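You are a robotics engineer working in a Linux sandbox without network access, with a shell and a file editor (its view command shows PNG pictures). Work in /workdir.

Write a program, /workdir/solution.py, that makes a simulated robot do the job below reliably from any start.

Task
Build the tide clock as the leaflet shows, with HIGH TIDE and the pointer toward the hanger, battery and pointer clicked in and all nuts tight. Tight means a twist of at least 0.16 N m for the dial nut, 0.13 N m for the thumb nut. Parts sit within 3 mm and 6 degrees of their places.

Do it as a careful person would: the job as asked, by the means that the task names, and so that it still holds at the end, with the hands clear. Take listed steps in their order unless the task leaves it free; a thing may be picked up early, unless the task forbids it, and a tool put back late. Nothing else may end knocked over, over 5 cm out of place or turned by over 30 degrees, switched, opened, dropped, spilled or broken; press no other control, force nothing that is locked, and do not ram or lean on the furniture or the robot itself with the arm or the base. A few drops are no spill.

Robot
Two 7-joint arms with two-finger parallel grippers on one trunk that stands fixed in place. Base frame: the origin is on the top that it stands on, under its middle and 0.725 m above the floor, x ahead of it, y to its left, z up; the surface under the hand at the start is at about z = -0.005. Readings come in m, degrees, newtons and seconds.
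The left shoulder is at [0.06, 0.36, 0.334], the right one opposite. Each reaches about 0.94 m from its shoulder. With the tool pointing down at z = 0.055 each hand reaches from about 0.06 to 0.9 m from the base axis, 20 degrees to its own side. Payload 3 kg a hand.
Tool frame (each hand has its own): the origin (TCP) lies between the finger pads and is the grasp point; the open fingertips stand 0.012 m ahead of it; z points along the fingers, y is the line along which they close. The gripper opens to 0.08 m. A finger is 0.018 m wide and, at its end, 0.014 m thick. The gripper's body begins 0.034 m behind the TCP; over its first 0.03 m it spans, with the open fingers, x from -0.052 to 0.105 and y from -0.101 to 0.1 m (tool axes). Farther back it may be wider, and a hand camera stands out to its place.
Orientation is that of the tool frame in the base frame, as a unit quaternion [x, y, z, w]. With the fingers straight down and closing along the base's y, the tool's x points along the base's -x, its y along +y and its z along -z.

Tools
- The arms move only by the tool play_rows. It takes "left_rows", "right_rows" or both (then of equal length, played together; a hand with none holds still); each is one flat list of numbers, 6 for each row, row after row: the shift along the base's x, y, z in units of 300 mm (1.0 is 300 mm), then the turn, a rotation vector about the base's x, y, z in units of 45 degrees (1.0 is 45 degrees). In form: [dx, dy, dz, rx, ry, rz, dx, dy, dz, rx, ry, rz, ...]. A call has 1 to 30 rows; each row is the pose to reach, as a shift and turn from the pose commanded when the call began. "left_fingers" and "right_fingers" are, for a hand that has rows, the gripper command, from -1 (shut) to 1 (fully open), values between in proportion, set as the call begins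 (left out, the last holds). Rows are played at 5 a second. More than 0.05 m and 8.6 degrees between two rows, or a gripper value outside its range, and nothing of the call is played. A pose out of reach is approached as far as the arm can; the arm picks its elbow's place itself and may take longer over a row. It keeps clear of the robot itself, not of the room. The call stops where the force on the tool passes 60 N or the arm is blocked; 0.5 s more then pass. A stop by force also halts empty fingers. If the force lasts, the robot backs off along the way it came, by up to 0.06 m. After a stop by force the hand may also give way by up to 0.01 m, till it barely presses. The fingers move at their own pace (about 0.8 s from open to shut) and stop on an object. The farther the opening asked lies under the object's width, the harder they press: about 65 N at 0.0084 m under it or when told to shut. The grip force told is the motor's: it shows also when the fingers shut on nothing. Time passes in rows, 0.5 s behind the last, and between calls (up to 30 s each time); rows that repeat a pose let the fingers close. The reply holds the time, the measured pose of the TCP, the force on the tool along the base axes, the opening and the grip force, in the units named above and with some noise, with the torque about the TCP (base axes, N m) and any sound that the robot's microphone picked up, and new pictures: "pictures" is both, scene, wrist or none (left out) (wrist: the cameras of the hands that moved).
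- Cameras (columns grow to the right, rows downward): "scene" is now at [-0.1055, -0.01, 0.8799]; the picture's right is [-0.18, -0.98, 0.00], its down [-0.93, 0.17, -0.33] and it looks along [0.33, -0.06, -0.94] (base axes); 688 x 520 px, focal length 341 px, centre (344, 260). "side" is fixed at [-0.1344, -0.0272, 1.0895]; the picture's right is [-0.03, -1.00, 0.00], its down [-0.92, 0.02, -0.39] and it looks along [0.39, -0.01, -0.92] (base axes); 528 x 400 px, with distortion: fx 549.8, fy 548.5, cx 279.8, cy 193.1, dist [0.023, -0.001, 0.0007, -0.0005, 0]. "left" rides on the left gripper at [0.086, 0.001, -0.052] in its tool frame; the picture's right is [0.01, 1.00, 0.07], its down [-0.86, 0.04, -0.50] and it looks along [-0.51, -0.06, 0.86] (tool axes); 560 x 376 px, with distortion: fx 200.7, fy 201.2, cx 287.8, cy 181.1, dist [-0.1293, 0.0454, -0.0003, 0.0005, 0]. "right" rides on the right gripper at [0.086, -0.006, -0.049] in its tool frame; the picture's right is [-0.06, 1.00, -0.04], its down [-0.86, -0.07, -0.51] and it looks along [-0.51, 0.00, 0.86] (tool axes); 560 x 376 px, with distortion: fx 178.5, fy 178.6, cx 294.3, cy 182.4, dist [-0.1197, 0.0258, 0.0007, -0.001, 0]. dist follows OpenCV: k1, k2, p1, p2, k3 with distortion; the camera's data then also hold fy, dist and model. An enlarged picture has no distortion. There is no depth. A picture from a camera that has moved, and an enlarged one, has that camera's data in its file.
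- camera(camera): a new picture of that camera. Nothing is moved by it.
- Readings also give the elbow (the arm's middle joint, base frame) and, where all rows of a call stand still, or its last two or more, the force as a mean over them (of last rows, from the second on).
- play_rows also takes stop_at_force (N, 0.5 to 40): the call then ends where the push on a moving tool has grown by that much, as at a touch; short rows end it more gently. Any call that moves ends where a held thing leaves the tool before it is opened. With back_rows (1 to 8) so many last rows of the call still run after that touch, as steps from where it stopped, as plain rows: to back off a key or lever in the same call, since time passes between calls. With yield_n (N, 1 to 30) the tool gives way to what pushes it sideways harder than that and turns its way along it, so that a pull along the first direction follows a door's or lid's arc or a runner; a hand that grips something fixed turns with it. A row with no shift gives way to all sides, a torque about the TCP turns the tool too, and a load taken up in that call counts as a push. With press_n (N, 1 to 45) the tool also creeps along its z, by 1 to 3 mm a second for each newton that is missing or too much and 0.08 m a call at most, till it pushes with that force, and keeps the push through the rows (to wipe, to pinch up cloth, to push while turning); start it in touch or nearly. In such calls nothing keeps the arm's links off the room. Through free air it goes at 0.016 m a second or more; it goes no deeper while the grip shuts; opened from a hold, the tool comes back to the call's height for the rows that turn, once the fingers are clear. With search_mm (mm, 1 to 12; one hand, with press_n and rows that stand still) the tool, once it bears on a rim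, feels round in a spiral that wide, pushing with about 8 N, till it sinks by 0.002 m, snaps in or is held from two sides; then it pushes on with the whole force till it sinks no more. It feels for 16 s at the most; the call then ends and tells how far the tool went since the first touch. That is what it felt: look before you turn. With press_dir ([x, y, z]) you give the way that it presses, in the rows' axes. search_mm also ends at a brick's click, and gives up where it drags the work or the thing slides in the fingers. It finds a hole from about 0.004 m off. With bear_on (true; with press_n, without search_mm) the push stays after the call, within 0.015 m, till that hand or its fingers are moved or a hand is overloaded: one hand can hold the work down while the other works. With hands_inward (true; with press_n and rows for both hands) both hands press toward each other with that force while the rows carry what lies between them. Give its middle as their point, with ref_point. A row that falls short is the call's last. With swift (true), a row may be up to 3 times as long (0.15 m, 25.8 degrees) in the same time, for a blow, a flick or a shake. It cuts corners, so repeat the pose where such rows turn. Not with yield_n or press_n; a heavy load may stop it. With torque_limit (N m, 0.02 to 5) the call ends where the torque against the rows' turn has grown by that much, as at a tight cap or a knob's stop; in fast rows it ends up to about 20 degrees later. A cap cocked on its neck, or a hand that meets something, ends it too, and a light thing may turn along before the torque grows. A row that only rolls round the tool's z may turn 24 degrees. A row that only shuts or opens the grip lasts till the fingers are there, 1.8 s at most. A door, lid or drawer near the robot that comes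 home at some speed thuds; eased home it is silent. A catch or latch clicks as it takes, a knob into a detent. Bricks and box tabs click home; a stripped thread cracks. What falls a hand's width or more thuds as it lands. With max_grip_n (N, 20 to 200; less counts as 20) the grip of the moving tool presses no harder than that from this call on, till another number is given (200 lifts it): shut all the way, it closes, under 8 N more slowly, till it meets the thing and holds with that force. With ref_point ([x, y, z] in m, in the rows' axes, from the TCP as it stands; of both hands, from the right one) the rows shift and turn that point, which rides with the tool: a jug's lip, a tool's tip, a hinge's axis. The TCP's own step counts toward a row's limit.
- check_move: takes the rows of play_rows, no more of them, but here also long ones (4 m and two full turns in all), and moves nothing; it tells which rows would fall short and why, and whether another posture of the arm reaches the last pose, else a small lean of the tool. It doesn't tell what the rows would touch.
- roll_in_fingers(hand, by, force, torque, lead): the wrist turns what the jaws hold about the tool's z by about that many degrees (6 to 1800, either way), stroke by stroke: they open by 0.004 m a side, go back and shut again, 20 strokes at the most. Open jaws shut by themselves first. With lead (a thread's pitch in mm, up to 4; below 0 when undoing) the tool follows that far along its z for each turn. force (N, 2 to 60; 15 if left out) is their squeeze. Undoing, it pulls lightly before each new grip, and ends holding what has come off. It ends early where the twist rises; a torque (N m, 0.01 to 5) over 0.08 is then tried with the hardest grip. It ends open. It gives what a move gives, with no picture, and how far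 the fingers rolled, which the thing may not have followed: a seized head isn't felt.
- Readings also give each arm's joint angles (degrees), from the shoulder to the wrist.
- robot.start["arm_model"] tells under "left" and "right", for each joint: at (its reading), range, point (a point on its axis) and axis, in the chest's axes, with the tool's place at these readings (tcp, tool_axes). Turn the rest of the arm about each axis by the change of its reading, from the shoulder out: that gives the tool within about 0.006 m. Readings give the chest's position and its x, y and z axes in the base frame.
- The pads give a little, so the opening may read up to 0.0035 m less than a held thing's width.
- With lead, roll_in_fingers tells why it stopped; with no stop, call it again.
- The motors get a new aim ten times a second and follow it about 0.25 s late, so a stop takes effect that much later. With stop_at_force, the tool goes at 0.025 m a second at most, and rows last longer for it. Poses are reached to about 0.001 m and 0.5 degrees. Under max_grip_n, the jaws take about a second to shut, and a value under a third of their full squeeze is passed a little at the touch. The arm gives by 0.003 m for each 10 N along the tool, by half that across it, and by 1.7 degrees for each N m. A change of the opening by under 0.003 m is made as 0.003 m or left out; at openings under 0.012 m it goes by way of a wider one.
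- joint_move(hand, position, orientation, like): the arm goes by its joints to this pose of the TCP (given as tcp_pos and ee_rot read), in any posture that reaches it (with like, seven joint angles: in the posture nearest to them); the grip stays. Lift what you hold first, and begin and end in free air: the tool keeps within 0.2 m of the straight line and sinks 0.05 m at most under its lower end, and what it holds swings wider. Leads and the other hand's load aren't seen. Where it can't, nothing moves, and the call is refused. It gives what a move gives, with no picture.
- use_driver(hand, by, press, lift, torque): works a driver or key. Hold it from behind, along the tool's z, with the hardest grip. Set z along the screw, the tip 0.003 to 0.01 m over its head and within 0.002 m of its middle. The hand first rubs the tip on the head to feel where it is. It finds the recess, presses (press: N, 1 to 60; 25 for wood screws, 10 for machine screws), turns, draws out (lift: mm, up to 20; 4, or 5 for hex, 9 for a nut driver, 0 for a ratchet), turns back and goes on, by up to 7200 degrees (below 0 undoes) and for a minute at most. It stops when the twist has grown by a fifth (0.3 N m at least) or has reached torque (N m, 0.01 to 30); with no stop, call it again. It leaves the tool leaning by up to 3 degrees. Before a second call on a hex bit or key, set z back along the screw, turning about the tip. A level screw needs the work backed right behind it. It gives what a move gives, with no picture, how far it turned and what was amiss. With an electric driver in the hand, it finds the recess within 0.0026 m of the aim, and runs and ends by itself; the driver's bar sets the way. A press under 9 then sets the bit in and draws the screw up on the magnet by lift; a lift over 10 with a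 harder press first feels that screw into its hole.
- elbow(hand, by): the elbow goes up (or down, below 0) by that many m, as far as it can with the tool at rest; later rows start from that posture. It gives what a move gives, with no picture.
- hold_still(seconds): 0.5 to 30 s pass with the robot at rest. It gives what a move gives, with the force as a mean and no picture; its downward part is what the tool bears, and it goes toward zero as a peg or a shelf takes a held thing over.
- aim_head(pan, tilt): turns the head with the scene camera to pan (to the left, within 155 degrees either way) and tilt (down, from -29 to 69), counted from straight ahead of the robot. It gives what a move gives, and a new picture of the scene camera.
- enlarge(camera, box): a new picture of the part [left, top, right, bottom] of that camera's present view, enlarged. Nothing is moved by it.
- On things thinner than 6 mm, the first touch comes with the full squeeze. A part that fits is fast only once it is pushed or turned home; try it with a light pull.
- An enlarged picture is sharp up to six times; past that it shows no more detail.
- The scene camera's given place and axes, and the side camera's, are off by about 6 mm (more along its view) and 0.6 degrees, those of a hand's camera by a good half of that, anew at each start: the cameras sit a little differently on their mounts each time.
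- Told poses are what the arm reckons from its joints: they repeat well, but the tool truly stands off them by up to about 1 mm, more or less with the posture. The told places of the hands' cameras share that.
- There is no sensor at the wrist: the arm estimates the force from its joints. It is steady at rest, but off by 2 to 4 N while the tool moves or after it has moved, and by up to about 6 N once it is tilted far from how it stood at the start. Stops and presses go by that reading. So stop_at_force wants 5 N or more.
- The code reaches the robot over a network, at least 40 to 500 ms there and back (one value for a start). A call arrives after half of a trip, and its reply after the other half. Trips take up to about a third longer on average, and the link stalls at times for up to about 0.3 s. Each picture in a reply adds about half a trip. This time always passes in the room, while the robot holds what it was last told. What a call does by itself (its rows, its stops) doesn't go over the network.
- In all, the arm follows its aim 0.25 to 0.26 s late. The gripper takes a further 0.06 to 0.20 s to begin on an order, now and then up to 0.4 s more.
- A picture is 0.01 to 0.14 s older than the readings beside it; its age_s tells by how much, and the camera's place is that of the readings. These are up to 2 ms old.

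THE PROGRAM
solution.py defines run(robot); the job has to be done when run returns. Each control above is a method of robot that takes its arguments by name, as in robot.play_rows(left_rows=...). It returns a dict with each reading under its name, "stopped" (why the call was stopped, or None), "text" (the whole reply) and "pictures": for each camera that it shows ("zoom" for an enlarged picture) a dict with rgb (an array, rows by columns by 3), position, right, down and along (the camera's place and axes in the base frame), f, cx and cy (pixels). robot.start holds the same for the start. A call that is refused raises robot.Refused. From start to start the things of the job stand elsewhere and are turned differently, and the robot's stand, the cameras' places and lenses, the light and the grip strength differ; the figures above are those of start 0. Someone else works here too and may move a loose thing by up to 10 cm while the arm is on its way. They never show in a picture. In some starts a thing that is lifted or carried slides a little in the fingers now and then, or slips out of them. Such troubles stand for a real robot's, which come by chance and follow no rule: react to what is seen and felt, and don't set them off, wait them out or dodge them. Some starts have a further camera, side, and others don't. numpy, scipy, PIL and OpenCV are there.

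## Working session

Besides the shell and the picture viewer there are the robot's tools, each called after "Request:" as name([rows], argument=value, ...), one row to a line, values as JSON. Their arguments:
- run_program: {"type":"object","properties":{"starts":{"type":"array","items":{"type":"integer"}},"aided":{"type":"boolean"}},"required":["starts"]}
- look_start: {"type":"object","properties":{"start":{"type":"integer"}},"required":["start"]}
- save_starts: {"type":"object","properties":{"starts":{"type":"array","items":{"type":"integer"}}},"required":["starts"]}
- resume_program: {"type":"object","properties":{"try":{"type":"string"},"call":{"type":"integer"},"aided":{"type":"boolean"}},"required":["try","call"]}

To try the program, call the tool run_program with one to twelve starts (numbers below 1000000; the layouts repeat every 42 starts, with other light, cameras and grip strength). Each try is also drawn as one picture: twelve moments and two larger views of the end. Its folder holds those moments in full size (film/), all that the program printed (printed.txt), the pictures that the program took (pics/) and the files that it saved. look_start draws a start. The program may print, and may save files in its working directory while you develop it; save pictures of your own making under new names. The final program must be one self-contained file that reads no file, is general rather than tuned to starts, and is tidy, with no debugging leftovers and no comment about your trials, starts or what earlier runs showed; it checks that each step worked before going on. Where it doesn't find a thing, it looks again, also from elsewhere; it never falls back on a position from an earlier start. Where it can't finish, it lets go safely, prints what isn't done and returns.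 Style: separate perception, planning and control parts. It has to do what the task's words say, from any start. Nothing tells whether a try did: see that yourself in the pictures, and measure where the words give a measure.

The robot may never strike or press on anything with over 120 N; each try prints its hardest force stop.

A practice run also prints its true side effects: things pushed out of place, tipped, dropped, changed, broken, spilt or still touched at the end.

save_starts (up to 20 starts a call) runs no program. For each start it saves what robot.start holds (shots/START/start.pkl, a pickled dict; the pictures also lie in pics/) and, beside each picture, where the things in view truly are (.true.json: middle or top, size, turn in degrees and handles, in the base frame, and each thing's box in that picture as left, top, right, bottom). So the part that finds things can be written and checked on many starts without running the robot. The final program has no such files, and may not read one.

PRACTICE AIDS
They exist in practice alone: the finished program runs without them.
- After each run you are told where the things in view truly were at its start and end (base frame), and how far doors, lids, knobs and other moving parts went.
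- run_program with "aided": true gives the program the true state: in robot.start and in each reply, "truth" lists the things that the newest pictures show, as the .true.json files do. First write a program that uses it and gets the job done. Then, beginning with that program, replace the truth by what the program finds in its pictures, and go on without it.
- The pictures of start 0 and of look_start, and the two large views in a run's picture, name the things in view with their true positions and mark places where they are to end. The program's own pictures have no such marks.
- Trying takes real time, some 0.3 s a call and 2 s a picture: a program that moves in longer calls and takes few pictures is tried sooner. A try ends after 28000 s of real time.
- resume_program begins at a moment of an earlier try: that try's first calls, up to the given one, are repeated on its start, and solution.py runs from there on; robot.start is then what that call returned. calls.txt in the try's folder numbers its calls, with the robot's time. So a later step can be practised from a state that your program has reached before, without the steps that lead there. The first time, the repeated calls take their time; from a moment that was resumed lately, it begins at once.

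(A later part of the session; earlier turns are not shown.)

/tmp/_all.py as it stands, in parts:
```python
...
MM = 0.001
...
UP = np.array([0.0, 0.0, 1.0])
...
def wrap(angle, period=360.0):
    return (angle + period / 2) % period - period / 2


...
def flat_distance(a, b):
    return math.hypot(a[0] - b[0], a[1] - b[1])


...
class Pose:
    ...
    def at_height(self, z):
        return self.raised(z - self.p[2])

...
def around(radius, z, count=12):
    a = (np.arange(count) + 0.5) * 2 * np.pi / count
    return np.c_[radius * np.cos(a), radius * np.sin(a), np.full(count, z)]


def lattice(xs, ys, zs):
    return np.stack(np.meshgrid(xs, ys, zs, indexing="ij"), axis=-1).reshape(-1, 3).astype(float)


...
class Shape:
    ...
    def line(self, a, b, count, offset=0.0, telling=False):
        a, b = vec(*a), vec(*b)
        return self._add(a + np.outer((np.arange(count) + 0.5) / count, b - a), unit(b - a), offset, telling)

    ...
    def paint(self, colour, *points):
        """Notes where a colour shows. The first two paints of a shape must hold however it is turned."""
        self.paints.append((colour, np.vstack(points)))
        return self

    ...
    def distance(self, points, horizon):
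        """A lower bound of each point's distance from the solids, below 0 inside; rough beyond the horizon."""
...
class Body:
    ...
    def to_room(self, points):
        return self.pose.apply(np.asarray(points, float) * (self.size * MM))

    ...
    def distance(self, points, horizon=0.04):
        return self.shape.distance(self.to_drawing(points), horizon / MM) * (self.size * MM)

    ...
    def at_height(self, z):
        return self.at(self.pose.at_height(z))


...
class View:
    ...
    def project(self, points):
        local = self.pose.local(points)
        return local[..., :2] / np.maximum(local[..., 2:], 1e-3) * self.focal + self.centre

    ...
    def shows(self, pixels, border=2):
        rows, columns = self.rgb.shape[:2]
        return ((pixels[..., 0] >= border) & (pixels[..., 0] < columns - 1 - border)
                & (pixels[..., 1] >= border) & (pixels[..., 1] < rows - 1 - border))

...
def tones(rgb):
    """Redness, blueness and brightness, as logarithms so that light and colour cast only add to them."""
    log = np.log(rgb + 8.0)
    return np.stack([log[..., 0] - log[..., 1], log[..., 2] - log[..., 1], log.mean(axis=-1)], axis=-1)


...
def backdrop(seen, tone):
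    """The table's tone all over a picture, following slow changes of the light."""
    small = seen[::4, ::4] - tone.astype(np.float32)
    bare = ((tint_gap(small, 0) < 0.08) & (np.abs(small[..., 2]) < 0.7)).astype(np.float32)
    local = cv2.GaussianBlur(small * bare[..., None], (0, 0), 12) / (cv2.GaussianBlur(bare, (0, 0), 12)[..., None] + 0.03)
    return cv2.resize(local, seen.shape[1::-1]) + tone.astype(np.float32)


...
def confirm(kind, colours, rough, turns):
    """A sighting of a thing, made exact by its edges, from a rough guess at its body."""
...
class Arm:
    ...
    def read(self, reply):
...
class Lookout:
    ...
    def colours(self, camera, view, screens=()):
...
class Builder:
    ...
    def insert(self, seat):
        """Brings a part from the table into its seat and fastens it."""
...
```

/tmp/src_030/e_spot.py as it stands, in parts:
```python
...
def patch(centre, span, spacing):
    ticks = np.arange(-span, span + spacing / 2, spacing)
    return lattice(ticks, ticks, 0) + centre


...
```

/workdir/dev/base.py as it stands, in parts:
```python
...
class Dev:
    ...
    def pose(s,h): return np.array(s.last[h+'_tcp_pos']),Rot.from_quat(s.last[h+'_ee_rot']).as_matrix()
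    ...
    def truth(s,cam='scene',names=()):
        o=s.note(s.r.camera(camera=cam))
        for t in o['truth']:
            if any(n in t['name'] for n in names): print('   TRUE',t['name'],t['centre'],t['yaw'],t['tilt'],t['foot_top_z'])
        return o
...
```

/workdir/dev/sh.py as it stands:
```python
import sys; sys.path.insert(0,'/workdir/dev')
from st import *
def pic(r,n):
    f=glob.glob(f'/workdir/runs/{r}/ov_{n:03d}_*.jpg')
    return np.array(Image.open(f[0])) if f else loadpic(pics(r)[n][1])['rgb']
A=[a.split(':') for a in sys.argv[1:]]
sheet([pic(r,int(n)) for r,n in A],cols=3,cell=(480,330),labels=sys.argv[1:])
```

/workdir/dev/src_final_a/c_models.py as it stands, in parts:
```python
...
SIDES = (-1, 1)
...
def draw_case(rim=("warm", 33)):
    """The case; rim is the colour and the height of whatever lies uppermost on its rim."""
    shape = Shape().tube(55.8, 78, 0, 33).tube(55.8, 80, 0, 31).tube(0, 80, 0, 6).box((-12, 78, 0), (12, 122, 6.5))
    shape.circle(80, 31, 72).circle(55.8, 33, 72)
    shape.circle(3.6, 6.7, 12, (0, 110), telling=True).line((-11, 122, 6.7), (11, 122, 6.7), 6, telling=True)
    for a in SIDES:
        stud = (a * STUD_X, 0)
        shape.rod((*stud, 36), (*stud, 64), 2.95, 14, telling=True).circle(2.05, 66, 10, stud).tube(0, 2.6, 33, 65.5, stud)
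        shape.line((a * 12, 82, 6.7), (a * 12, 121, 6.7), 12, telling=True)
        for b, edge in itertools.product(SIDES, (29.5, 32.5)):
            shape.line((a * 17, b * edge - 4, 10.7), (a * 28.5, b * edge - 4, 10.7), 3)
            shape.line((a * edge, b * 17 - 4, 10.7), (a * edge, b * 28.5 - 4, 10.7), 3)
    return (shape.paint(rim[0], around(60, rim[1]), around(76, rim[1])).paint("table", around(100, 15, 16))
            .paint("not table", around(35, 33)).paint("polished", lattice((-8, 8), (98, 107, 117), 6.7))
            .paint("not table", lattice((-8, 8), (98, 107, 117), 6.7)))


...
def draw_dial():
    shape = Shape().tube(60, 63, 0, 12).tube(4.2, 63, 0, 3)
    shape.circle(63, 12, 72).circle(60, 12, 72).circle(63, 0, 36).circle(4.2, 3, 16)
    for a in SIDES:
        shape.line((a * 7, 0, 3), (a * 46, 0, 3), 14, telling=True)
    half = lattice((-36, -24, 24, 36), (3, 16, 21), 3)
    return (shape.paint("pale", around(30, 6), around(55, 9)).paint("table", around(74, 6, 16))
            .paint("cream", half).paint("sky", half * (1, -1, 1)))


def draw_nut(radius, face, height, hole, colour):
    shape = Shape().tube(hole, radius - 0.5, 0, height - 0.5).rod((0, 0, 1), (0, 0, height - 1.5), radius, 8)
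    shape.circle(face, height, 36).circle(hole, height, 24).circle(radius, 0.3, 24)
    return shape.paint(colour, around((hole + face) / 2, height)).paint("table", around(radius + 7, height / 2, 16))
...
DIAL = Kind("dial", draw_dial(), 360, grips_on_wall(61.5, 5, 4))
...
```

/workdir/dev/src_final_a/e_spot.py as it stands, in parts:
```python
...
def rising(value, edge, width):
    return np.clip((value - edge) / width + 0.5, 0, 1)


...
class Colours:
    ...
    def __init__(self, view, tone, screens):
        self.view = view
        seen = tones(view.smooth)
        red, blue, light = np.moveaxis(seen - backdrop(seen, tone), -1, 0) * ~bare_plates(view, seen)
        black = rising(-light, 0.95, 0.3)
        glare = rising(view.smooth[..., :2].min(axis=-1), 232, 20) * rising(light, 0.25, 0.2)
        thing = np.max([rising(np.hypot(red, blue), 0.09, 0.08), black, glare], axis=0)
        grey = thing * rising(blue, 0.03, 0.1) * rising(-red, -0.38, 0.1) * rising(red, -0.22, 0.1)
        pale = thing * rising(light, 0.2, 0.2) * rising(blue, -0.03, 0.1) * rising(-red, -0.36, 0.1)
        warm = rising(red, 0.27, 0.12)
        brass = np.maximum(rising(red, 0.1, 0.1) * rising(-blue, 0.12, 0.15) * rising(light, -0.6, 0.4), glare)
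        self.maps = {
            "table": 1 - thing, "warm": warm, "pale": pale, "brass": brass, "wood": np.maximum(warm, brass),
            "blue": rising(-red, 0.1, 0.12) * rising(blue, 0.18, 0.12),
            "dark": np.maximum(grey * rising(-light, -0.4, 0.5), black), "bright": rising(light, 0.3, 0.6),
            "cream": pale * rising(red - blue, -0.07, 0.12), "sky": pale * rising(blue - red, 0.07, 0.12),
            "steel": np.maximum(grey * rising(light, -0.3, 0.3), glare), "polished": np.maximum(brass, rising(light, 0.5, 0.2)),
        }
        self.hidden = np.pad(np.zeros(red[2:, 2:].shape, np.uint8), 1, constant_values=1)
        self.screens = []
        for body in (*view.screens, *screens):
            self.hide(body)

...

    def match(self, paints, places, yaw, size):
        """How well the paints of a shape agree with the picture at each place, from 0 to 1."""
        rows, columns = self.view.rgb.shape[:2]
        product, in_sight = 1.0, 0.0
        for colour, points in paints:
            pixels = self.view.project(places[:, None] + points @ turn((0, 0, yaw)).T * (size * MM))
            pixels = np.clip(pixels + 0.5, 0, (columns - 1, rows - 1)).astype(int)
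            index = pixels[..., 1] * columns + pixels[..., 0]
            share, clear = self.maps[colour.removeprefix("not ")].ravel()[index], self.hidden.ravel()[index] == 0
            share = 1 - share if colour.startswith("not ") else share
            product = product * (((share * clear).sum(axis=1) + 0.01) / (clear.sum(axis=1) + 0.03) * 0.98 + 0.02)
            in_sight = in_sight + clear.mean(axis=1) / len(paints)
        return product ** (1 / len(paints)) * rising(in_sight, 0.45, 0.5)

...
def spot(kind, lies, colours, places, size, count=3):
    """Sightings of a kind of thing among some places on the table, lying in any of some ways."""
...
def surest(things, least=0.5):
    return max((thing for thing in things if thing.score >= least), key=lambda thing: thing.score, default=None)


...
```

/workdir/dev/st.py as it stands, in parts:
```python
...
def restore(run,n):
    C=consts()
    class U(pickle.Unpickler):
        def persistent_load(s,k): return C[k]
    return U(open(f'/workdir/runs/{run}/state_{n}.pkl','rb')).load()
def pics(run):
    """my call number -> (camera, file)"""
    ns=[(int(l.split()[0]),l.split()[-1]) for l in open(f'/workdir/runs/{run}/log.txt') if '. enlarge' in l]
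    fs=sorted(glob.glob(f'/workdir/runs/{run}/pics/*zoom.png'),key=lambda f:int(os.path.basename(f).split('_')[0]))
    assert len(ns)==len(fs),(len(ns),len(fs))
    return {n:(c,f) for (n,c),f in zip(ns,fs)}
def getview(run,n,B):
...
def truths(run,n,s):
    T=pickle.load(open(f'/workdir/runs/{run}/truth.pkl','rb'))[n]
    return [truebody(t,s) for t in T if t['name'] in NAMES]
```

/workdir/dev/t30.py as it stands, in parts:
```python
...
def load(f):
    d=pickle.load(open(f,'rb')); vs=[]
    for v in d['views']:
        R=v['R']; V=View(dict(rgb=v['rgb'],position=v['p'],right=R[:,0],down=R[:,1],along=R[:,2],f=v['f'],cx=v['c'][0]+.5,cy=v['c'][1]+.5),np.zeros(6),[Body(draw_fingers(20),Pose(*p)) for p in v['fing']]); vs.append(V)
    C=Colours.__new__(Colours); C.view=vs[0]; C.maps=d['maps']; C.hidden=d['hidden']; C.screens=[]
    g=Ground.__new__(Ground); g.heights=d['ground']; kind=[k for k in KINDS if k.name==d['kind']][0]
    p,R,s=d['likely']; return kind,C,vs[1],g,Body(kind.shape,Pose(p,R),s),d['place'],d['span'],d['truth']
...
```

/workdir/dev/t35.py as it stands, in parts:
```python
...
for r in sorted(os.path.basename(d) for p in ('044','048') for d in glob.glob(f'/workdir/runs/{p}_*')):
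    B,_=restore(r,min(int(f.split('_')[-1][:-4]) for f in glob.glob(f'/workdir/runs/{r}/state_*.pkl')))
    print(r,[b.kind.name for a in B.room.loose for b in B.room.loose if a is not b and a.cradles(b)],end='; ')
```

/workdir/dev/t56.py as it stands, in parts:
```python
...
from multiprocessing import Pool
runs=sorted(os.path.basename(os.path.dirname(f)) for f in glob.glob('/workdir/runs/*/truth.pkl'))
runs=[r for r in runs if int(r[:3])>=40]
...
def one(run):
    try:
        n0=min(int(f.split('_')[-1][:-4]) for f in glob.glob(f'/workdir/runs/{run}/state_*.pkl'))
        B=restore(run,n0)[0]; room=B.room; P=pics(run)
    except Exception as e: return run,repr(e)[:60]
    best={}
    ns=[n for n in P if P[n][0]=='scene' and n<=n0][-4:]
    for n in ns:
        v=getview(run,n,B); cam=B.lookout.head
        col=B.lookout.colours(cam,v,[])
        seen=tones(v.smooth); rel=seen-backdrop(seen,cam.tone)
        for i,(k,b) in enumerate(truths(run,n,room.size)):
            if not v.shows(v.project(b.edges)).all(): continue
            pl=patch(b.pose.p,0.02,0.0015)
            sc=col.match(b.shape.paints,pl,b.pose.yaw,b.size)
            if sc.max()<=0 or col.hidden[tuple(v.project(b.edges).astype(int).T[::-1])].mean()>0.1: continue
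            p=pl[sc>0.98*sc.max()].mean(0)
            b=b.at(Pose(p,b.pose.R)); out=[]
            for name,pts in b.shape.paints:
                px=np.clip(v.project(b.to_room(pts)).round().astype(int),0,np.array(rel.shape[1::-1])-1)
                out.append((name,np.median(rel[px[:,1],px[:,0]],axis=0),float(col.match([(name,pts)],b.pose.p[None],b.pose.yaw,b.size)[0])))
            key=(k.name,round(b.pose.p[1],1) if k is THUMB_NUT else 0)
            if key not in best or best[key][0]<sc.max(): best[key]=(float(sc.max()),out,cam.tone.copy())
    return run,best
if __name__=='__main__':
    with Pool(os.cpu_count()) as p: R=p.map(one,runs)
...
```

```bash
cd /workdir/dev; cat > t57.py <<'E'
from st import *
from multiprocessing import Pool
runs=sorted(os.path.basename(os.path.dirname(f)) for f in glob.glob('/workdir/runs/*/truth.pkl'))
last={}
for r in runs:
    if int(r[:3])>=40 and glob.glob(f'/workdir/runs/{r}/state_*.pkl'): last[r.split('_')[1]]=r
runs=sorted(last.values())
def one(run):
    out=[]
    S=sorted(int(f.split('_')[-1][:-4]) for f in glob.glob(f'/workdir/runs/{run}/state_*.pkl'))
    try: P=pics(run)
    except AssertionError: return out
    B=restore(run,S[0])[0]; room=B.room
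    places=room.table.places(0.003); places=places[room.leaflet.distance(places+UP*0.002)>0.01]
    def rec(n,seen,tag):
        T=[b for k,b in truths(run,n,room.size) if k is DIAL]
        if not T: return
        b=T[0]
        good=[s for s in seen if flat_distance(s.body.pose.p,b.pose.p)<0.025]
        g=surest(good,0); bad=surest([s for s in seen if all(s is not x for x in good)],0)
        out.append((run,n,tag,g.score if g else 0,wrap(g.body.pose.yaw-b.pose.yaw) if g else 0,bad.score if bad else 0))
    seen=[]
    for n in [n for n in P if P[n][0]=='scene' and n<=S[0]][-4:]:
        col=B.lookout.colours(B.lookout.head,getview(run,n,B),[room.clock.body])
        seen+=spot(DIAL,[DIAL],col,places,room.size)
    rec(n,seen,'head')
    L=[l for l in open(f'/workdir/runs/{run}/log.txt') if '>> fit_part dial  ' in l]
    if not L: return out
    n1=int(L[0].split()[0]); s=max(x for x in S if x<=n1)
    B=restore(run,s)[0]; room=B.room; c=0
    for f in sorted(glob.glob(f'/workdir/runs/{run}/ov_*_find_again.jpg'),key=lambda f:int(f.split('ov_')[1].split('_')[0])):
        n=int(f.split('ov_')[1].split('_')[0])
        if not n1<n<n1+45 or n not in P or P[n][0]=='scene': continue
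        T=[b for k,b in truths(run,n,room.size) if k is DIAL]
        if not T or T[0].pose.p[2]>room.level+0.01: continue
        v=getview(run,n,B)
        if v.shows(v.project(T[0].edges)).mean()<0.9: continue
        col=B.lookout.colours(B.arms[P[n][0]].camera,v,[room.clock.body])
        rec(n,spot(DIAL,[DIAL],col,patch(T[0].pose.at_height(room.level).p,0.021,0.003),room.size,2),'hand'); c+=1
        if c==2: break
    return out
if __name__=='__main__':
    with Pool(2) as p: R=sum(p.map(one,runs,1),[])
    pickle.dump(R,open(sys.argv[1],'wb'))
    for tag in ('head','hand'):
        A=sorted([r for r in R if r[2]==tag],key=lambda r:r[3])
        print(tag,len(A),'score',np.percentile([r[3] for r in A],(0,5,25,50,95)).round(2),'|yaw|',np.percentile([abs(r[4]) for r in A],(50,95,100)).round(1),'false',np.sort([r[5] for r in A])[-4:].round(2))
        print('   ',[(r[0],r[1],round(float(r[3]),2)) for r in A[:6]])
E
export OMP_NUM_THREADS=1 OPENBLAS_NUM_THREADS=1; time python t57.py /tmp/old.pkl
cd ..; python - <<'E'
import sys; sys.path.insert(0,'dev')
def sub(f,a,b):
    s=open(f).read(); assert s.count(a)==1,(f,a); open(f,'w').write(s.replace(a,b))
sub('src/c_models.py','''    for a in SIDES:
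        shape.line((a * 7, 0, 3), (a * 46, 0, 3), 14, telling=True)
    half = lattice((-36, -24, 24, 36), (3, 16, 21), 3)
    return (shape.paint("pale", around(30, 6), around(55, 9)).paint("table", around(74, 6, 16))
            .paint("cream", half).paint("sky", half * (1, -1, 1)))
''','''    shape.paint("pale", around(30, 6), around(55, 9)).paint("table", around(74, 6, 16))
    for a in SIDES:
        shape.line((a * 7, 0, 3), (a * 46, 0, 3), 14, telling=True)
        quarter = lattice((a * 24, a * 36), (3, 16, 21), 3)
        shape.paint("cream, then sky", quarter, quarter * (1, -1, 1))
    return shape
''')
sub('src/e_spot.py','''            "cream": pale * rising(red - blue, -0.07, 0.12), "sky": pale * rising(blue - red, 0.07, 0.12),
''','')
sub('src/e_spot.py','''        }
        self.hidden = np.pad(''','''        }
        self.warmth = red - blue
        self.hidden = np.pad(''')
sub('src/e_spot.py','''    def match(self, paints, places, yaw, size):''','''    def share(self, colour, index):
        """How far some rows of pixels are of a colour. Cream and sky blue are so alike that each is judged against the other."""
        if colour.startswith("not "):
            return 1 - self.share(colour.removeprefix("not "), index)
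        if colour == "cream, then sky":
            pale, warmth = self.share("pale", index), self.warmth.ravel()[index]
            warmth = warmth - np.average(warmth, axis=1, weights=pale + 0.001)[:, None]
            return pale * rising(warmth * np.repeat((1, -1), index.shape[1] // 2), 0.025, 0.08)
        return self.maps[colour].ravel()[index]

    def match(self, paints, places, yaw, size):''')
sub('src/e_spot.py','''            share, clear = self.maps[colour.removeprefix("not ")].ravel()[index], self.hidden.ravel()[index] == 0
            share = 1 - share if colour.startswith("not ") else share
''','''            share, clear = self.share(colour, index), self.hidden.ravel()[index] == 0
''')
E
awk 'length>130' src/*.py; cd dev; time python t57.py /tmp/new.pkl
```

```text
head 76 score [0.41 0.65 0.85 0.89 0.93] |yaw| [ 0.3  6.4 58.9] false [0.49 0.56 0.57 0.9 ]
    [('058_start154', 17, 0.41), ('058_start160', 17, 0.47), ('048_start73', 15, 0.51), ('044_start65', 17, 0.63), ('055_start127', 15, 0.66), ('047_start62', 18, 0.68)]
hand 83 score [0.45 0.6  0.84 0.88 0.95] |yaw| [0.3 0.7 5.8] false [0.   0.   0.23 0.23]
    [('048_start73', 372, 0.45), ('044_start65', 136, 0.46), ('044_start65', 152, 0.52), ('058_start158', 146, 0.53), ('053_start118', 147, 0.6), ('050_start94', 117, 0.62)]
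head 76 score [0.51 0.83 0.89 0.9  0.93] |yaw| [0.3 0.9 6.6] false [0.49 0.5  0.53 0.9 ]
    [('048_start73', 15, 0.51), ('054_start126', 16, 0.79), ('058_start154', 17, 0.8), ('047_start62', 18, 0.82), ('058_start158', 18, 0.84), ('051_start105', 19, 0.85)]
hand 83 score [0.42 0.6  0.84 0.88 0.95] |yaw| [0.3 0.7 1. ] false [0.19 0.24 0.24 0.25]
    [('056_start129', 187, 0.42), ('048_start73', 372, 0.47), ('058_start158', 146, 0.53), ('044_start65', 152, 0.59), ('053_start118', 147, 0.6), ('050_start94', 117, 0.62)]
real	2m14.999s
user	4m18.076s
sys	0m4.226s

real	1m52.552s
user	3m35.494s
sys	0m4.175s
```

```bash
cd /workdir/dev; python - <<'E'
import pickle
O=pickle.load(open('/tmp/old.pkl','rb'));N=pickle.load(open('/tmp/new.pkl','rb'))
for o,n in zip(O,N):
    if abs(o[3]-n[3])>0.04 or n[3]<0.7 or n[5]>0.45 or abs(n[4])>2: print(o[:3],'old %.2f new %.2f yaw %.1f %.1f false %.2f %.2f'%(o[3],n[3],o[4],n[4],o[5],n[5]))
E
python sh.py 056_start129:187 048_start73:372 058_start158:146 044_start65:152 053_start118:147 050_start94:117
```

```text
('044_start59', 17, 'head') old 0.87 new 0.91 yaw 1.0 1.0 false 0.17 0.30
('044_start65', 17, 'head') old 0.63 new 0.89 yaw -7.2 -0.1 false 0.34 0.36
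('044_start65', 136, 'hand') old 0.46 new 0.75 yaw -5.8 0.2 false 0.00 0.00
('044_start65', 152, 'hand') old 0.52 new 0.59 yaw 0.1 0.1 false 0.00 0.00
('047_start44', 17, 'head') old 0.77 new 0.91 yaw -0.1 -0.1 false 0.13 0.16
('047_start62', 18, 'head') old 0.68 new 0.82 yaw -7.1 -0.3 false 0.19 0.17
('047_start66', 17, 'head') old 0.85 new 0.89 yaw -0.3 -0.3 false 0.29 0.29
('048_start73', 15, 'head') old 0.51 new 0.51 yaw 0.3 0.3 false 0.90 0.90
('048_start73', 372, 'hand') old 0.45 new 0.47 yaw 0.5 0.6 false 0.00 0.00
('049_start78', 18, 'head') old 0.84 new 0.93 yaw -0.2 -0.2 false 0.13 0.30
('050_start77', 15, 'head') old 0.86 new 0.90 yaw -0.3 -0.3 false 0.12 0.11
('050_start94', 19, 'head') old 0.87 new 0.87 yaw 0.7 0.7 false 0.49 0.49
('050_start94', 117, 'hand') old 0.62 new 0.62 yaw 0.8 0.8 false 0.00 0.00
('051_start105', 19, 'head') old 0.85 new 0.85 yaw 0.5 0.5 false 0.57 0.53
('051_start111', 18, 'head') old 0.83 new 0.89 yaw -6.2 -0.2 false 0.11 0.09
('053_start116', 18, 'head') old 0.84 new 0.89 yaw -0.0 -0.1 false 0.29 0.14
('053_start118', 147, 'hand') old 0.60 new 0.60 yaw -0.3 -0.3 false 0.00 0.00
('053_start119', 15, 'head') old 0.79 new 0.91 yaw -0.4 -0.5 false 0.38 0.38
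('053_start119', 144, 'hand') old 0.90 new 0.95 yaw -0.0 -0.1 false 0.00 0.00
('053_start155', 211, 'hand') old 0.81 new 0.65 yaw -0.1 -0.0 false 0.00 0.00
('054_start117', 15, 'head') old 0.80 new 0.91 yaw -0.8 -0.8 false 0.38 0.46
('054_start126', 16, 'head') old 0.83 new 0.79 yaw -0.7 -6.6 false 0.13 0.28
('055_start127', 15, 'head') old 0.66 new 0.88 yaw -5.8 0.2 false 0.40 0.40
('055_start127', 203, 'hand') old 0.76 new 0.92 yaw 0.0 0.0 false 0.00 0.00
('055_start128', 17, 'head') old 0.86 new 0.90 yaw -1.0 -1.0 false 0.13 0.14
('056_start129', 16, 'head') old 0.91 new 0.92 yaw 0.3 0.3 false 0.47 0.49
('056_start129', 187, 'hand') old 0.65 new 0.42 yaw 0.3 0.3 false 0.00 0.00
('056_start129', 220, 'hand') old 0.86 new 0.64 yaw 0.2 0.2 false 0.00 0.00
('056_start130', 19, 'head') old 0.79 new 0.90 yaw 0.1 0.0 false 0.12 0.11
('056_start132', 16, 'head') old 0.83 new 0.89 yaw -5.6 0.5 false 0.19 0.29
('058_start154', 17, 'head') old 0.41 new 0.80 yaw 58.9 0.2 false 0.12 0.15
('058_start158', 18, 'head') old 0.75 new 0.84 yaw -0.1 -0.1 false 0.15 0.13
('058_start158', 146, 'hand') old 0.53 new 0.53 yaw -0.4 -0.4 false 0.00 0.00
('058_start160', 17, 'head') old 0.47 new 0.91 yaw -11.5 -0.1 false 0.13 0.15
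('058_start163', 16, 'head') old 0.91 new 0.91 yaw -0.2 -0.2 false 0.56 0.50
```

View /tmp/m1.png

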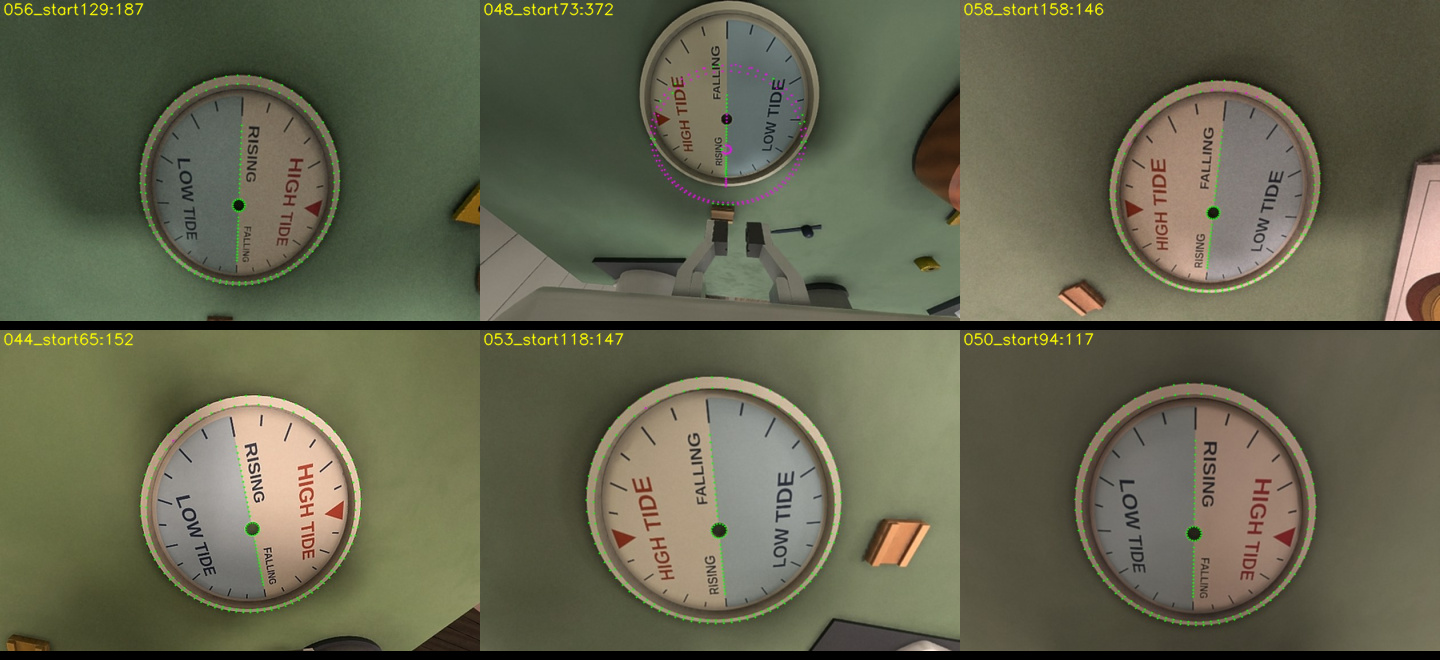

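```bash
cd /workdir/dev; grep -n '"pale"' ../src/*.py | cut -c1-170; cat > t58.py <<'E'
from st import *
N=pickle.load(open('/tmp/new.pkl','rb'))
rows=[]
for run,n,tag,sc,*_ in N:
    if tag!='hand': continue
    S=sorted(int(f.split('_')[-1][:-4]) for f in glob.glob(f'/workdir/runs/{run}/state_*.pkl'))
    B=restore(run,max(x for x in S if x<=n))[0]; room=B.room; P=pics(run)
    v=getview(run,n,B); cam=B.arms[P[n][0]].camera
    b=[b for k,b in truths(run,n,room.size) if k is DIAL][0]
    col=B.lookout.colours(cam,v,[]); b=confirm(DIAL,col,b,(0,)).body
    seen=tones(v.smooth); rel=seen-backdrop(seen,cam.tone)
    half=lattice((-36,-24,24,36),(3,16,21),3); o=[]
    for pts in (half,half*(1,-1,1),around(55,9),around(74,6,16)):
        px=np.clip(v.project(b.to_room(pts)).round().astype(int),0,np.array(rel.shape[1::-1])-1)
        o.append(np.median(rel[px[:,1],px[:,0]],axis=0))
    rows.append(o)
    if sc<0.76: print(run,n,round(sc,2),*[x.round(2) for x in o[:3]],[round(float(col.match([p],b.pose.p[None],b.pose.yaw,b.size)[0]),2) for p in b.shape.paints])
A=np.array(rows)
for j,name in enumerate(('cream','sky','r55')): print(name,*[np.percentile(A[:,j,c],(0,5,50,95,100)).round(2) for c in range(3)])
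print('contrast',np.percentile((A[:,0,0]-A[:,0,1])-(A[:,1,0]-A[:,1,1]),(0,5,50,100)))
E
python t58.py
```

```text
../src/c_models.py:64:    shape.paint("pale", around(30, 6), around(55, 9)).paint("table", around(74, 6, 16))
../src/e_spot.py:114:            "table": 1 - thing, "warm": warm, "pale": pale, "brass": brass, "wood": np.maximum(warm, brass),
../src/e_spot.py:136:            pale, warmth = self.share("pale", index), self.warmth.ravel()[index]
044_start65 136 0.75 [0.17 0.25 0.56] [0.05 0.37 0.48] [0.2  0.21 0.13] [0.68, 0.91, 0.98, 0.96]
044_start65 152 0.59 [0.18 0.24 0.59] [0.04 0.38 0.49] [0.2  0.23 0.14] [0.69, 1.0, 1.0, 1.0]
048_start73 372 0.47 [0.18 0.02 0.36] [0.01 0.19 0.19] [ 0.18  0.03 -0.09] [0.44, 1.0, 0.62, 0.8]
050_start94 117 0.62 [0.15 0.08 0.55] [-0.02  0.17  0.44] [0.14 0.09 0.13] [0.65, 1.0, 1.0, 1.0]
051_start105 201 0.76 [0.23 0.1  0.46] [0.06 0.21 0.35] [0.23 0.08 0.06] [0.65, 1.0, 1.0, 0.86]
053_start118 147 0.6 [0.13 0.1  0.66] [0.   0.22 0.48] [0.13 0.1  0.15] [0.73, 1.0, 1.0, 1.0]
053_start155 211 0.65 [0.17 0.08 0.5 ] [0.02 0.19 0.39] [0.16 0.11 0.09] [0.63, 1.0, 1.0, 1.0]
056_start129 187 0.42 [0.25 0.11 0.41] [0.08 0.19 0.25] [0.24 0.14 0.03] [0.43, 1.0, 1.0, 0.35]
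056_start129 220 0.64 [0.24 0.12 0.54] [0.09 0.21 0.41] [0.22 0.15 0.21] [0.75, 1.0, 0.97, 1.0]
056_start134 147 0.71 [0.2  0.08 0.84] [0.06 0.23 0.76] [0.18 0.09 0.47] [0.83, 1.0, 1.0, 1.0]
058_start158 146 0.53 [0.15 0.09 0.41] [0.02 0.2  0.26] [0.15 0.08 0.12] [0.57, 0.99, 0.55, 0.99]
cream [0.1  0.13 0.19 0.26 0.29] [0.   0.02 0.11 0.22 0.25] [0.36 0.44 0.69 0.94 1.05]
sky [-0.06 -0.02  0.03  0.09  0.11] [0.15 0.16 0.22 0.35 0.38] [0.19 0.32 0.57 0.79 0.92]
r55 [0.1  0.12 0.18 0.24 0.28] [0.   0.04 0.12 0.23 0.24] [-0.09  0.1   0.3   0.54  0.61]
contrast [0.2143 0.2291 0.2727 0.3751]
```

```bash
cd /workdir; python - <<'E'
def sub(f,a,b):
    s=open(f).read(); assert s.count(a)==1,(f,a); open(f,'w').write(s.replace(a,b))
sub('src/e_spot.py','pale = thing * rising(light, 0.2, 0.2) * rising(blue, -0.03, 0.1) * rising(-red, -0.36, 0.1)','pale = thing * rising(light, -0.02, 0.3) * rising(blue, -0.08, 0.1) * rising(-red, -0.38, 0.1)')
sub('dev/t57.py','bad.score if bad else 0))','bad.score if bad else 0,flat_distance(g.body.pose.p,b.pose.p)/MM if g else 0))')
E
cd dev; export OMP_NUM_THREADS=1 OPENBLAS_NUM_THREADS=1; time python t57.py /tmp/new2.pkl; python - <<'E'
import pickle
O=pickle.load(open('/tmp/old.pkl','rb'));N=pickle.load(open('/tmp/new2.pkl','rb'))
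for o,n in zip(O,N):
    if (o[3]-n[3])>0.02 or n[3]<0.78 or n[5]>0.45 or abs(n[4])>2 or (n[2]=='hand' and n[6]>2): print(o[:3],'old %.2f new %.2f yaw %.1f %.1f false %.2f %.2f d %.1f'%(o[3],n[3],o[4],n[4],o[5],n[5],n[6]))
E
```

```text
head 76 score [0.45 0.85 0.89 0.9  0.93] |yaw| [0.3 0.9 1. ] false [0.43 0.53 0.54 0.9 ]
    [('048_start73', 15, 0.45), ('058_start154', 17, 0.8), ('047_start62', 18, 0.82), ('058_start158', 18, 0.84), ('051_start105', 19, 0.85), ('054_start126', 16, 0.86)]
hand 83 score [0.59 0.81 0.9  0.92 0.96] |yaw| [0.3 0.7 1. ] false [0.24 0.26 0.26 0.26]
    [('044_start65', 152, 0.59), ('056_start134', 147, 0.72), ('044_start65', 136, 0.75), ('047_start60', 275, 0.8), ('051_start112', 228, 0.81), ('056_start136', 148, 0.81)]
('044_start56', 18, 'head') old 0.87 new 0.87 yaw 0.2 0.2 false 0.29 0.54 d 14.0
('044_start65', 136, 'hand') old 0.46 new 0.75 yaw -5.8 0.2 false 0.00 0.00 d 7.7
('044_start65', 152, 'hand') old 0.52 new 0.59 yaw 0.1 0.1 false 0.00 0.23 d 1.4
('048_start73', 15, 'head') old 0.51 new 0.45 yaw 0.3 0.1 false 0.90 0.90 d 15.3
('056_start134', 147, 'hand') old 0.71 new 0.72 yaw -0.2 -0.2 false 0.00 0.00 d 2.5
('056_start136', 148, 'hand') old 0.80 new 0.81 yaw 0.3 0.3 false 0.00 0.00 d 2.1
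('058_start163', 16, 'head') old 0.91 new 0.91 yaw -0.2 -0.2 false 0.56 0.53 d 23.4
real	1m56.129s
user	3m43.085s
sys	0m4.366s
```

```bash
cd /workdir; grep -l "spot_perched\|spot_on" dev/t*.py; grep -l "search_tops dial  " runs/*/log.txt; cat runs/058_start153/printed.txt; grep -v "seen " runs/058_start153/log.txt | awk '$1>=618 && $1<=636' | cut -c1-330
```

```text
dev/t30.py
dev/t37.py
[631] Setback: the right hand did not get through: out of reach
[894] The tide clock is built.
618  679   . enlarge right
618  679   find_again False thumb nut [386.0 -14.9 -5.8] yaw0.0 sc0.89 ERR[34.0 1.1 0.2]
619  679   . enlarge right
619  679   find_again True thumb nut [351.7 -16.6 -5.8] yaw0.0 sc0.72 ERR[-0.3 -0.6 0.2]
620  681   . elbow r 0 [301.5 -49.5 89.6] F [0.1 -1.6 -1.1] Tz 0.09 w25.1 q [5, 9, 43, 157, -20, 18, -144] right hand out of reach, approached as far as the arm can: row 1
621  681   . check right ok
622  682   . play_ r 2 [267.9 -51.5 89.2] F [-0.3 -2.3 -0.8] Tz 0.04 w25.1 q [5, 6, 47, 161, -15, 16, -143] 
623  682   . enlarge right
623  682   find_again True thumb nut [351.7 -16.3 -5.8] yaw0.0 sc0.87 ERR[-0.3 -0.3 0.2]
624  682   . check right ok
625  682   . check right ok
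625  682   move right table [0.  0.  6.9] 225 pitch -30 cost2.66
625  682 >> take  thumb nut   real1164
626  682   . check right ok
627  687   . play_ r 8 [290.2 -40.0 89.5] F [-1.8 -1.9 -1.1] Tz 0.25 w28.1 q [22, 8, 25, 160, -35, 6, -81] 
628  689   . play_ r 8 [314.6 -28.9 89.3] F [0.0 -1.7 0.1] Tz 0.13 w28.1 q [62, 12, -21, 154, -70, -6, -3] 
629  692   . play_ r 10 [346.0 -18.0 88.6] F [0.7 -1.4 -0.5] Tz 0.27 w28.1 q [94, 26, -50, 157, -37, -29, 33] 
630  693   . play_ r 3 [351.6 -16.5 88.1] F [0.0 -1.5 0.4] Tz 0.11 w28.1 q [92, 27, -48, 158, -30, -32, 40] 
631  695   . play_ r 3 [352.5 -16.1 58.9] F [0.6 -2.4 0.2] Tz 0.24 w28.1 q [60, 26, -9, 158, 0, -33, 8] right hand out of reach, approached as far as the arm can: row 2 (row 2: joint 6 at its end (1 is at the shoulder); short by 0.008 m and 0.0 degrees)
631  695 PRINT Setback: the right hand did not get through: out of reach
631  695 >> free_hands  real1172
632  696   . play_ r 1 [352.4 -16.0 58.8] F [0.5 -2.5 0.0] Tz 0.25 w28.1 q [60, 26, -9, 158, 0, -33, 8] 
633  697   . play_ r 1 [352.3 -15.9 58.9] F [0.7 -2.3 0.3] Tz 0.25 w25.1 q [60, 26, -9, 157, 1, -33, 8] 
634  698   . play_ r 2 [352.0 -16.2 107.4] F [0.5 -1.9 -1.1] Tz 0.24 w25.1 q [62, 14, -10, 161, 2, -24, 5] 
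634  698 >> survey  real1174
635  698   . check right ok
636  700   . play_ r 3 [391.5 -90.8 198.3] F [0.6 -1.5 0.1] Tz 0.08 w25.1 q [66, -13, -34, 164, -24, 4, 19] 
```

```bash
cd /workdir; cat src/k_arm.py
```

```text
# ======================================================================================
# Control: arms and cameras
# ======================================================================================

GIVE = vec(0.15, 0.15, 0.3) * MM  # how far an arm with its tool pointing down yields for each newton
TOUCH_FORCE, GUARD_FORCE = 6.0, 10.0
ROLL_STEP = 23.5
CLEAR_HEIGHT = 0.36


class Setback(Exception):
    """A step did not work out and may be tried again."""


class Camera:
    """A camera on a carrier. error is how it truly sits on its mount, tone how the table looks to it."""

    def __init__(self, robot, name, picture, carrier):
        self.robot, self.name = robot, name
        self.mount = carrier.inverse() @ camera_pose(picture)
        self.frame = vec(*picture["rgb"].shape[1::-1])
        self.focal, self.centre = picture["f"], vec(picture["cx"], picture["cy"])
        self.bend = picture.get("dist", (0, 0))[:2]
        self.half_angle = math.degrees(math.atan2(min(self.centre[1], self.frame[1] - self.centre[1]), self.focal))
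        self.error = NO_ERROR
        self.tone = None

    def box(self, carrier, points, margin):
        """The part of the picture that holds some points and a margin round them."""
        local = (carrier @ self.mount).local(points)
        depth = np.maximum(local[:, 2:], 0.03)
        flat = local[:, :2] / depth
        square = np.minimum((flat ** 2).sum(axis=1, keepdims=True), 2.5)
        pixels = flat * (1 + self.bend[0] * square + self.bend[1] * square ** 2) * self.focal + self.centre
        low = np.clip((pixels - margin * self.focal / depth).min(axis=0), 0, self.frame)
        high = np.clip((pixels + margin * self.focal / depth).max(axis=0), 0, self.frame)
        sides = self.frame * max(*((high - low) / self.frame), 1 / 6)
        corner = np.clip((low + high - sides) / 2, 0, self.frame - sides)
        return *corner, *(corner + sides)

    def look(self, carrier, points=None, margin=0.0, screens=()):
        box = (0, 0, *self.frame) if points is None else self.box(carrier, points, margin)
        reply = self.robot.enlarge(camera=self.name, box=[int(value) for value in box])
        return View(reply["pictures"]["zoom"], self.error, carrier, screens)


def encode(start, poses):
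    """Poses as the robot's rows, counted from a commanded pose; turns run on past half a circle."""
    rows, last = [], np.zeros(3)
    for pose in poses:
        rotvec = turn_between(start.R, pose.R)
        other = rotvec - 360 * unit(rotvec)
        last = other if np.linalg.norm(other - last) < np.linalg.norm(rotvec - last) else rotvec
        rows += [*((pose.p - start.p) / 0.3), *(last / 45)]
    return [float(value) for value in rows]


class Arm:
    """One arm with its gripper and camera. aim is the pose last commanded, pose the one last measured.

    load is the thing in the fingers, with its body placed in the tool frame.
    """

    def __init__(self, robot, hand, room):
        self.robot, self.hand, self.room = robot, hand, room
        self.wrist_range = vec(*robot.start["arm_model"][hand]["range"][-1])
        self.heard_click = False
        self.read(robot.start)
        self.aim = self.pose
        self.camera = Camera(robot, hand, robot.start["pictures"][hand], self.pose)
        self.load = None
        self.parked = False
        self.calibrated, self.calibrations = False, 0

    def read(self, reply):
        self.pose = Pose(vec(*reply[self.hand + "_tcp_pos"]), Rotation.from_quat(reply[self.hand + "_ee_rot"]).as_matrix())
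        self.elbow = vec(*reply[self.hand + "_elbow"])
        self.wrist_angle = reply[self.hand + "_joint angles"][-1]
        self.force = vec(*reply[self.hand + "_ft_force"])
        self.twist = reply[self.hand + "_ft_torque"][2]
        self.opening = reply[self.hand + "_grip_width"]
        self.heard_click |= any(line.startswith("heard") and ("snap" in line or "click" in line)
                                for line in reply["text"].splitlines())

    @property
    def bulk(self):
        return Bulk(self.opening, self.load and self.load.body)

    @property
    def fingers(self):
        return Body(draw_fingers(round(self.opening / MM)), self.pose)

    @property
    def carried(self):
        return self.load.body.at(self.pose @ self.load.body.pose)

    @property
    def elbow_room(self):
        return self.room.walls.distance(self.elbow[None], 1.0)[0]

    @property
    def roll_limits(self):
        """The least and the greatest roll, anticlockwise from above, that the wrist still allows."""
        return sorted((self.wrist_range + (8, -8) - self.wrist_angle) * np.sign(SHOULDERS[self.hand][1]))

    def look(self, points=None, margin=0.0):
        return self.camera.look(self.pose, points, margin, [self.fingers, self.carried] if self.load else [self.fingers])

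    def reaches(self, poses):
        """Whether the robot says that it can follow these rows from where it stands."""
        lowest = int(np.argmin([pose.p[2] for pose in poses]))
        picks = sorted({lowest, *np.linspace(len(poses) - 1, 0, 29).round().astype(int)})
        try:
            reply = self.robot.check_move(**{self.hand + "_rows": encode(self.aim, [poses[k] for k in picks])})
        except self.robot.Refused:
            return False
        return "fall short" not in reply["text"]

    def play(self, poses, opening=None, **options):
        """Plays one call of rows and tells why it stopped early, if it did."""
        options[self.hand + "_rows"] = encode(self.aim, poses)
        if opening is not None:
            options[self.hand + "_fingers"] = float(np.clip(opening / 0.04 - 1, -1, 1))
        reply = self.robot.play_rows(**options)
        self.read(reply)
        self.parked = False
        stopped = reply["stopped"]
        if stopped and "row's line" in stopped:
            way = unit(poses[-1].p - self.aim.p)
            self.aim = Pose(self.aim.p + way * (way @ (self.pose.p - self.aim.p)), poses[-1].R)
        elif stopped or "out of reach" in reply["text"]:
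            self.aim = self.pose
        else:
            self.aim = poses[-1]
        return stopped

    def set_fingers(self, opening):
        self.play([self.aim], opening)

    def raise_elbow(self):
        """Brings back an elbow that has drifted aside."""
        posture = Posture(self.hand, self.aim)
        aside = abs((self.elbow - posture.shoulder) @ heading(posture.swing + 90))
        if aside > (0.04 if self.elbow_room < 0.3 else 0.12):
            self.read(self.robot.elbow(hand=self.hand, by=0.3))

    def follow(self, poses, opening=None, **options):
        """Moves through free air."""
        stopped = self.play(poses, opening, **options)
        askew = np.linalg.norm(turn_between(self.pose.R, poses[-1].R)) > 3
        if stopped or askew or np.linalg.norm(self.pose.p - poses[-1].p) > 0.006:
            raise Setback(f"the {self.hand} hand did not get through: {stopped or 'out of reach'}")

    def go(self, goal, opening=None):
        """Moves in a straight line; unless that is upward, slowly and ready to stop at a touch."""
        guard = {} if goal.p[2] > self.aim.p[2] + 0.002 else {"stop_at_force": GUARD_FORCE}
        self.follow(straight(self.aim, goal, 0.025), opening, **guard)

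    def way(self, goal, bulk, then=()):
        """Rows that lead to a pose clear of the room, if the robot can follow them and some more."""
        routes = itertools.islice(self.room.routes(self.hand, self.aim, goal, bulk), 6)
        return next((rows for rows in routes if self.reaches([*rows, *then])), None)

    def walk(self, rows, opening=None):
        """Follows rows through free air, in short legs while the elbow is near a wall."""
        while rows:
            count = int(np.clip((self.elbow_room - 0.12) / 0.02, 4, 24))
            self.follow(rows[:count], opening)
            rows = rows[count:]
            if rows:
                self.raise_elbow()

    def travel(self, goal, opening=None, then=()):
        """Goes to a pose by a clear way from which some more rows can be followed; tells if there was such a way."""
        if len(straight(self.aim.at_height(goal.p[2]), goal, 3 * MM)) > 1 or opening is not None:
            self.raise_elbow()
            bulk = replace(self.bulk, opening=max(self.opening, opening or 0))
            rows = self.way(goal, bulk, then)
            if not rows:
                return False
            above = goal.at_height(max(goal.p[2], self.room.travel_height(goal, bulk)))
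            while rows and flat_distance(rows[-1].p, goal.p) < 1e-5 and rows[-1].p[2] < above.p[2] - 1e-5:
                rows.pop()
            self.walk([*rows, above], opening)
        if abs(goal.p[2] - self.aim.p[2]) > 0.5 * MM:
            self.go(goal)
        return True

    def rise(self, extra=0.0):
        """Goes straight up to the height of travel, or as far as the arm can."""
        height = self.room.travel_height(self.aim, self.bulk) + extra
        stopped = height > self.aim.p[2] and self.play(straight(self.aim, self.aim.at_height(height), 0.025))
        if stopped:
            raise Setback(f"the {self.hand} hand was stopped on its way up: {stopped}")

    def swing_to(self, pose):
        """Goes a short way by the joints, to the posture with the elbow straight up."""
        posture, side = Posture(self.hand, pose), np.sign(SHOULDERS[self.hand][1])
        like = vec(-side * posture.swing, -10, 0, 121, 0, 70, side * (posture.yaw - posture.swing - 180))
        reply = self.robot.joint_move(hand=self.hand, position=pose.p.tolist(), like=like.tolist(),
                                      orientation=Rotation.from_matrix(pose.R).as_quat().tolist())
        self.read(reply)
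        self.aim = self.pose if reply["stopped"] else pose
        if reply["stopped"]:
            raise Setback(f"the {self.hand} arm did not get through: {reply['stopped']}")

    def way_to_park(self):
        return next(filter(None, (self.way(place, self.bulk) for place in self.room.parking_places(self.hand))), None)

    def park(self):
        """Takes the arm out of the way of the other one and of the head's view, first unwinding it if it is stuck."""
        if self.parked:
            return
        self.raise_elbow()
        rows = self.way_to_park()
        if not rows:
            self.rise(0.15)
            self.swing_to(Pose(self.aim.at_height(CLEAR_HEIGHT).p, pointing_down(Posture(self.hand, self.aim).swing + 180)))
            rows = self.way_to_park()
        if not rows:
            raise Setback(f"the {self.hand} arm finds no way to its parking place")
        low = sum(row.p[2] < 0.22 for row in rows)
        self.walk(rows[:low])
        for pose in reversed(rows[low:][::-4]):
            self.swing_to(pose)
        self.parked = True

    def bear_down(self, force):
        """Aims so far under the tool that the arm's give presses with a force; tells whether something bears it."""
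        depth = force * GIVE[2]
        self.play(straight(self.aim, self.aim.at_height(self.pose.p[2] - depth), 2 * MM))
        return self.pose.p[2] - self.aim.p[2] > 0.55 * depth

    def push(self, force, unloaded):
        """Shifts the aim until the tool pushes with a force, counted from the reading that it gave unloaded.

        A folded arm misreads forces, so the aim stays near to where the arm's give alone would make that push.
        """
        start, give = self.pose.p, force * GIVE
        leeway = 0.3 * np.abs(give) + 0.9 * MM
        for _ in range(3):
            missing = force - (unloaded - self.force)
            missing[np.abs(missing) < 3] = 0
            lead = np.clip(self.aim.p - self.pose.p + np.clip(missing, -25, 25) * GIVE, give - leeway, give + leeway)
            aim = Pose(self.pose.p + lead, self.aim.R)
            if np.linalg.norm(aim.p - self.aim.p) < 0.3 * MM or np.linalg.norm(self.pose.p - start) > 1.5 * MM:
                return
            if self.play(straight(self.aim, aim, 2 * MM)):
                return

    def ease_off(self):
        """Takes the push off the tool, so that it does not spring forward when it lets go."""
        if np.linalg.norm(self.aim.p - self.pose.p) > 5 * MM:
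            self.play([Pose(self.pose.p, self.aim.R)])
        self.play([Pose(self.pose.p, self.aim.R)])

    def feel_down(self, z, step=1.5 * MM):
        """Lowers the tool gently toward a height, and tells whether it came to bear on something."""
        for _ in range(12):
            if self.aim.p[2] < z + 0.1 * MM:
                return False
            stopped = self.play(straight(self.aim, self.aim.at_height(z), step)[:30], stop_at_force=TOUCH_FORCE)
            if stopped and "force" not in stopped:
                raise Setback(f"the {self.hand} hand was stopped on its way down: {stopped}")
            if (stopped or self.pose.p[2] > self.aim.p[2] + 0.8 * MM) and self.bear_down(TOUCH_FORCE):
                return True
        raise Setback(f"the {self.hand} hand cannot get low enough")

    def roll(self, angle, opening=None, end=None):
        """Rolls the upright tool, anticlockwise from above; it may open first, and go on to a point afterwards."""
        count = max(math.ceil(abs(angle) / ROLL_STEP), 1)
        rows = [self.aim.nudged(vec(0, 0, 0, 0, 0, angle * (k + 1) / count)) for k in range(count)]
        stopped = self.play([self.aim, self.aim, *rows, Pose(end, rows[-1].R)] if opening else rows, opening)
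        if stopped:
            raise Setback(f"the {self.hand} hand was stopped while turning: {stopped}")
```

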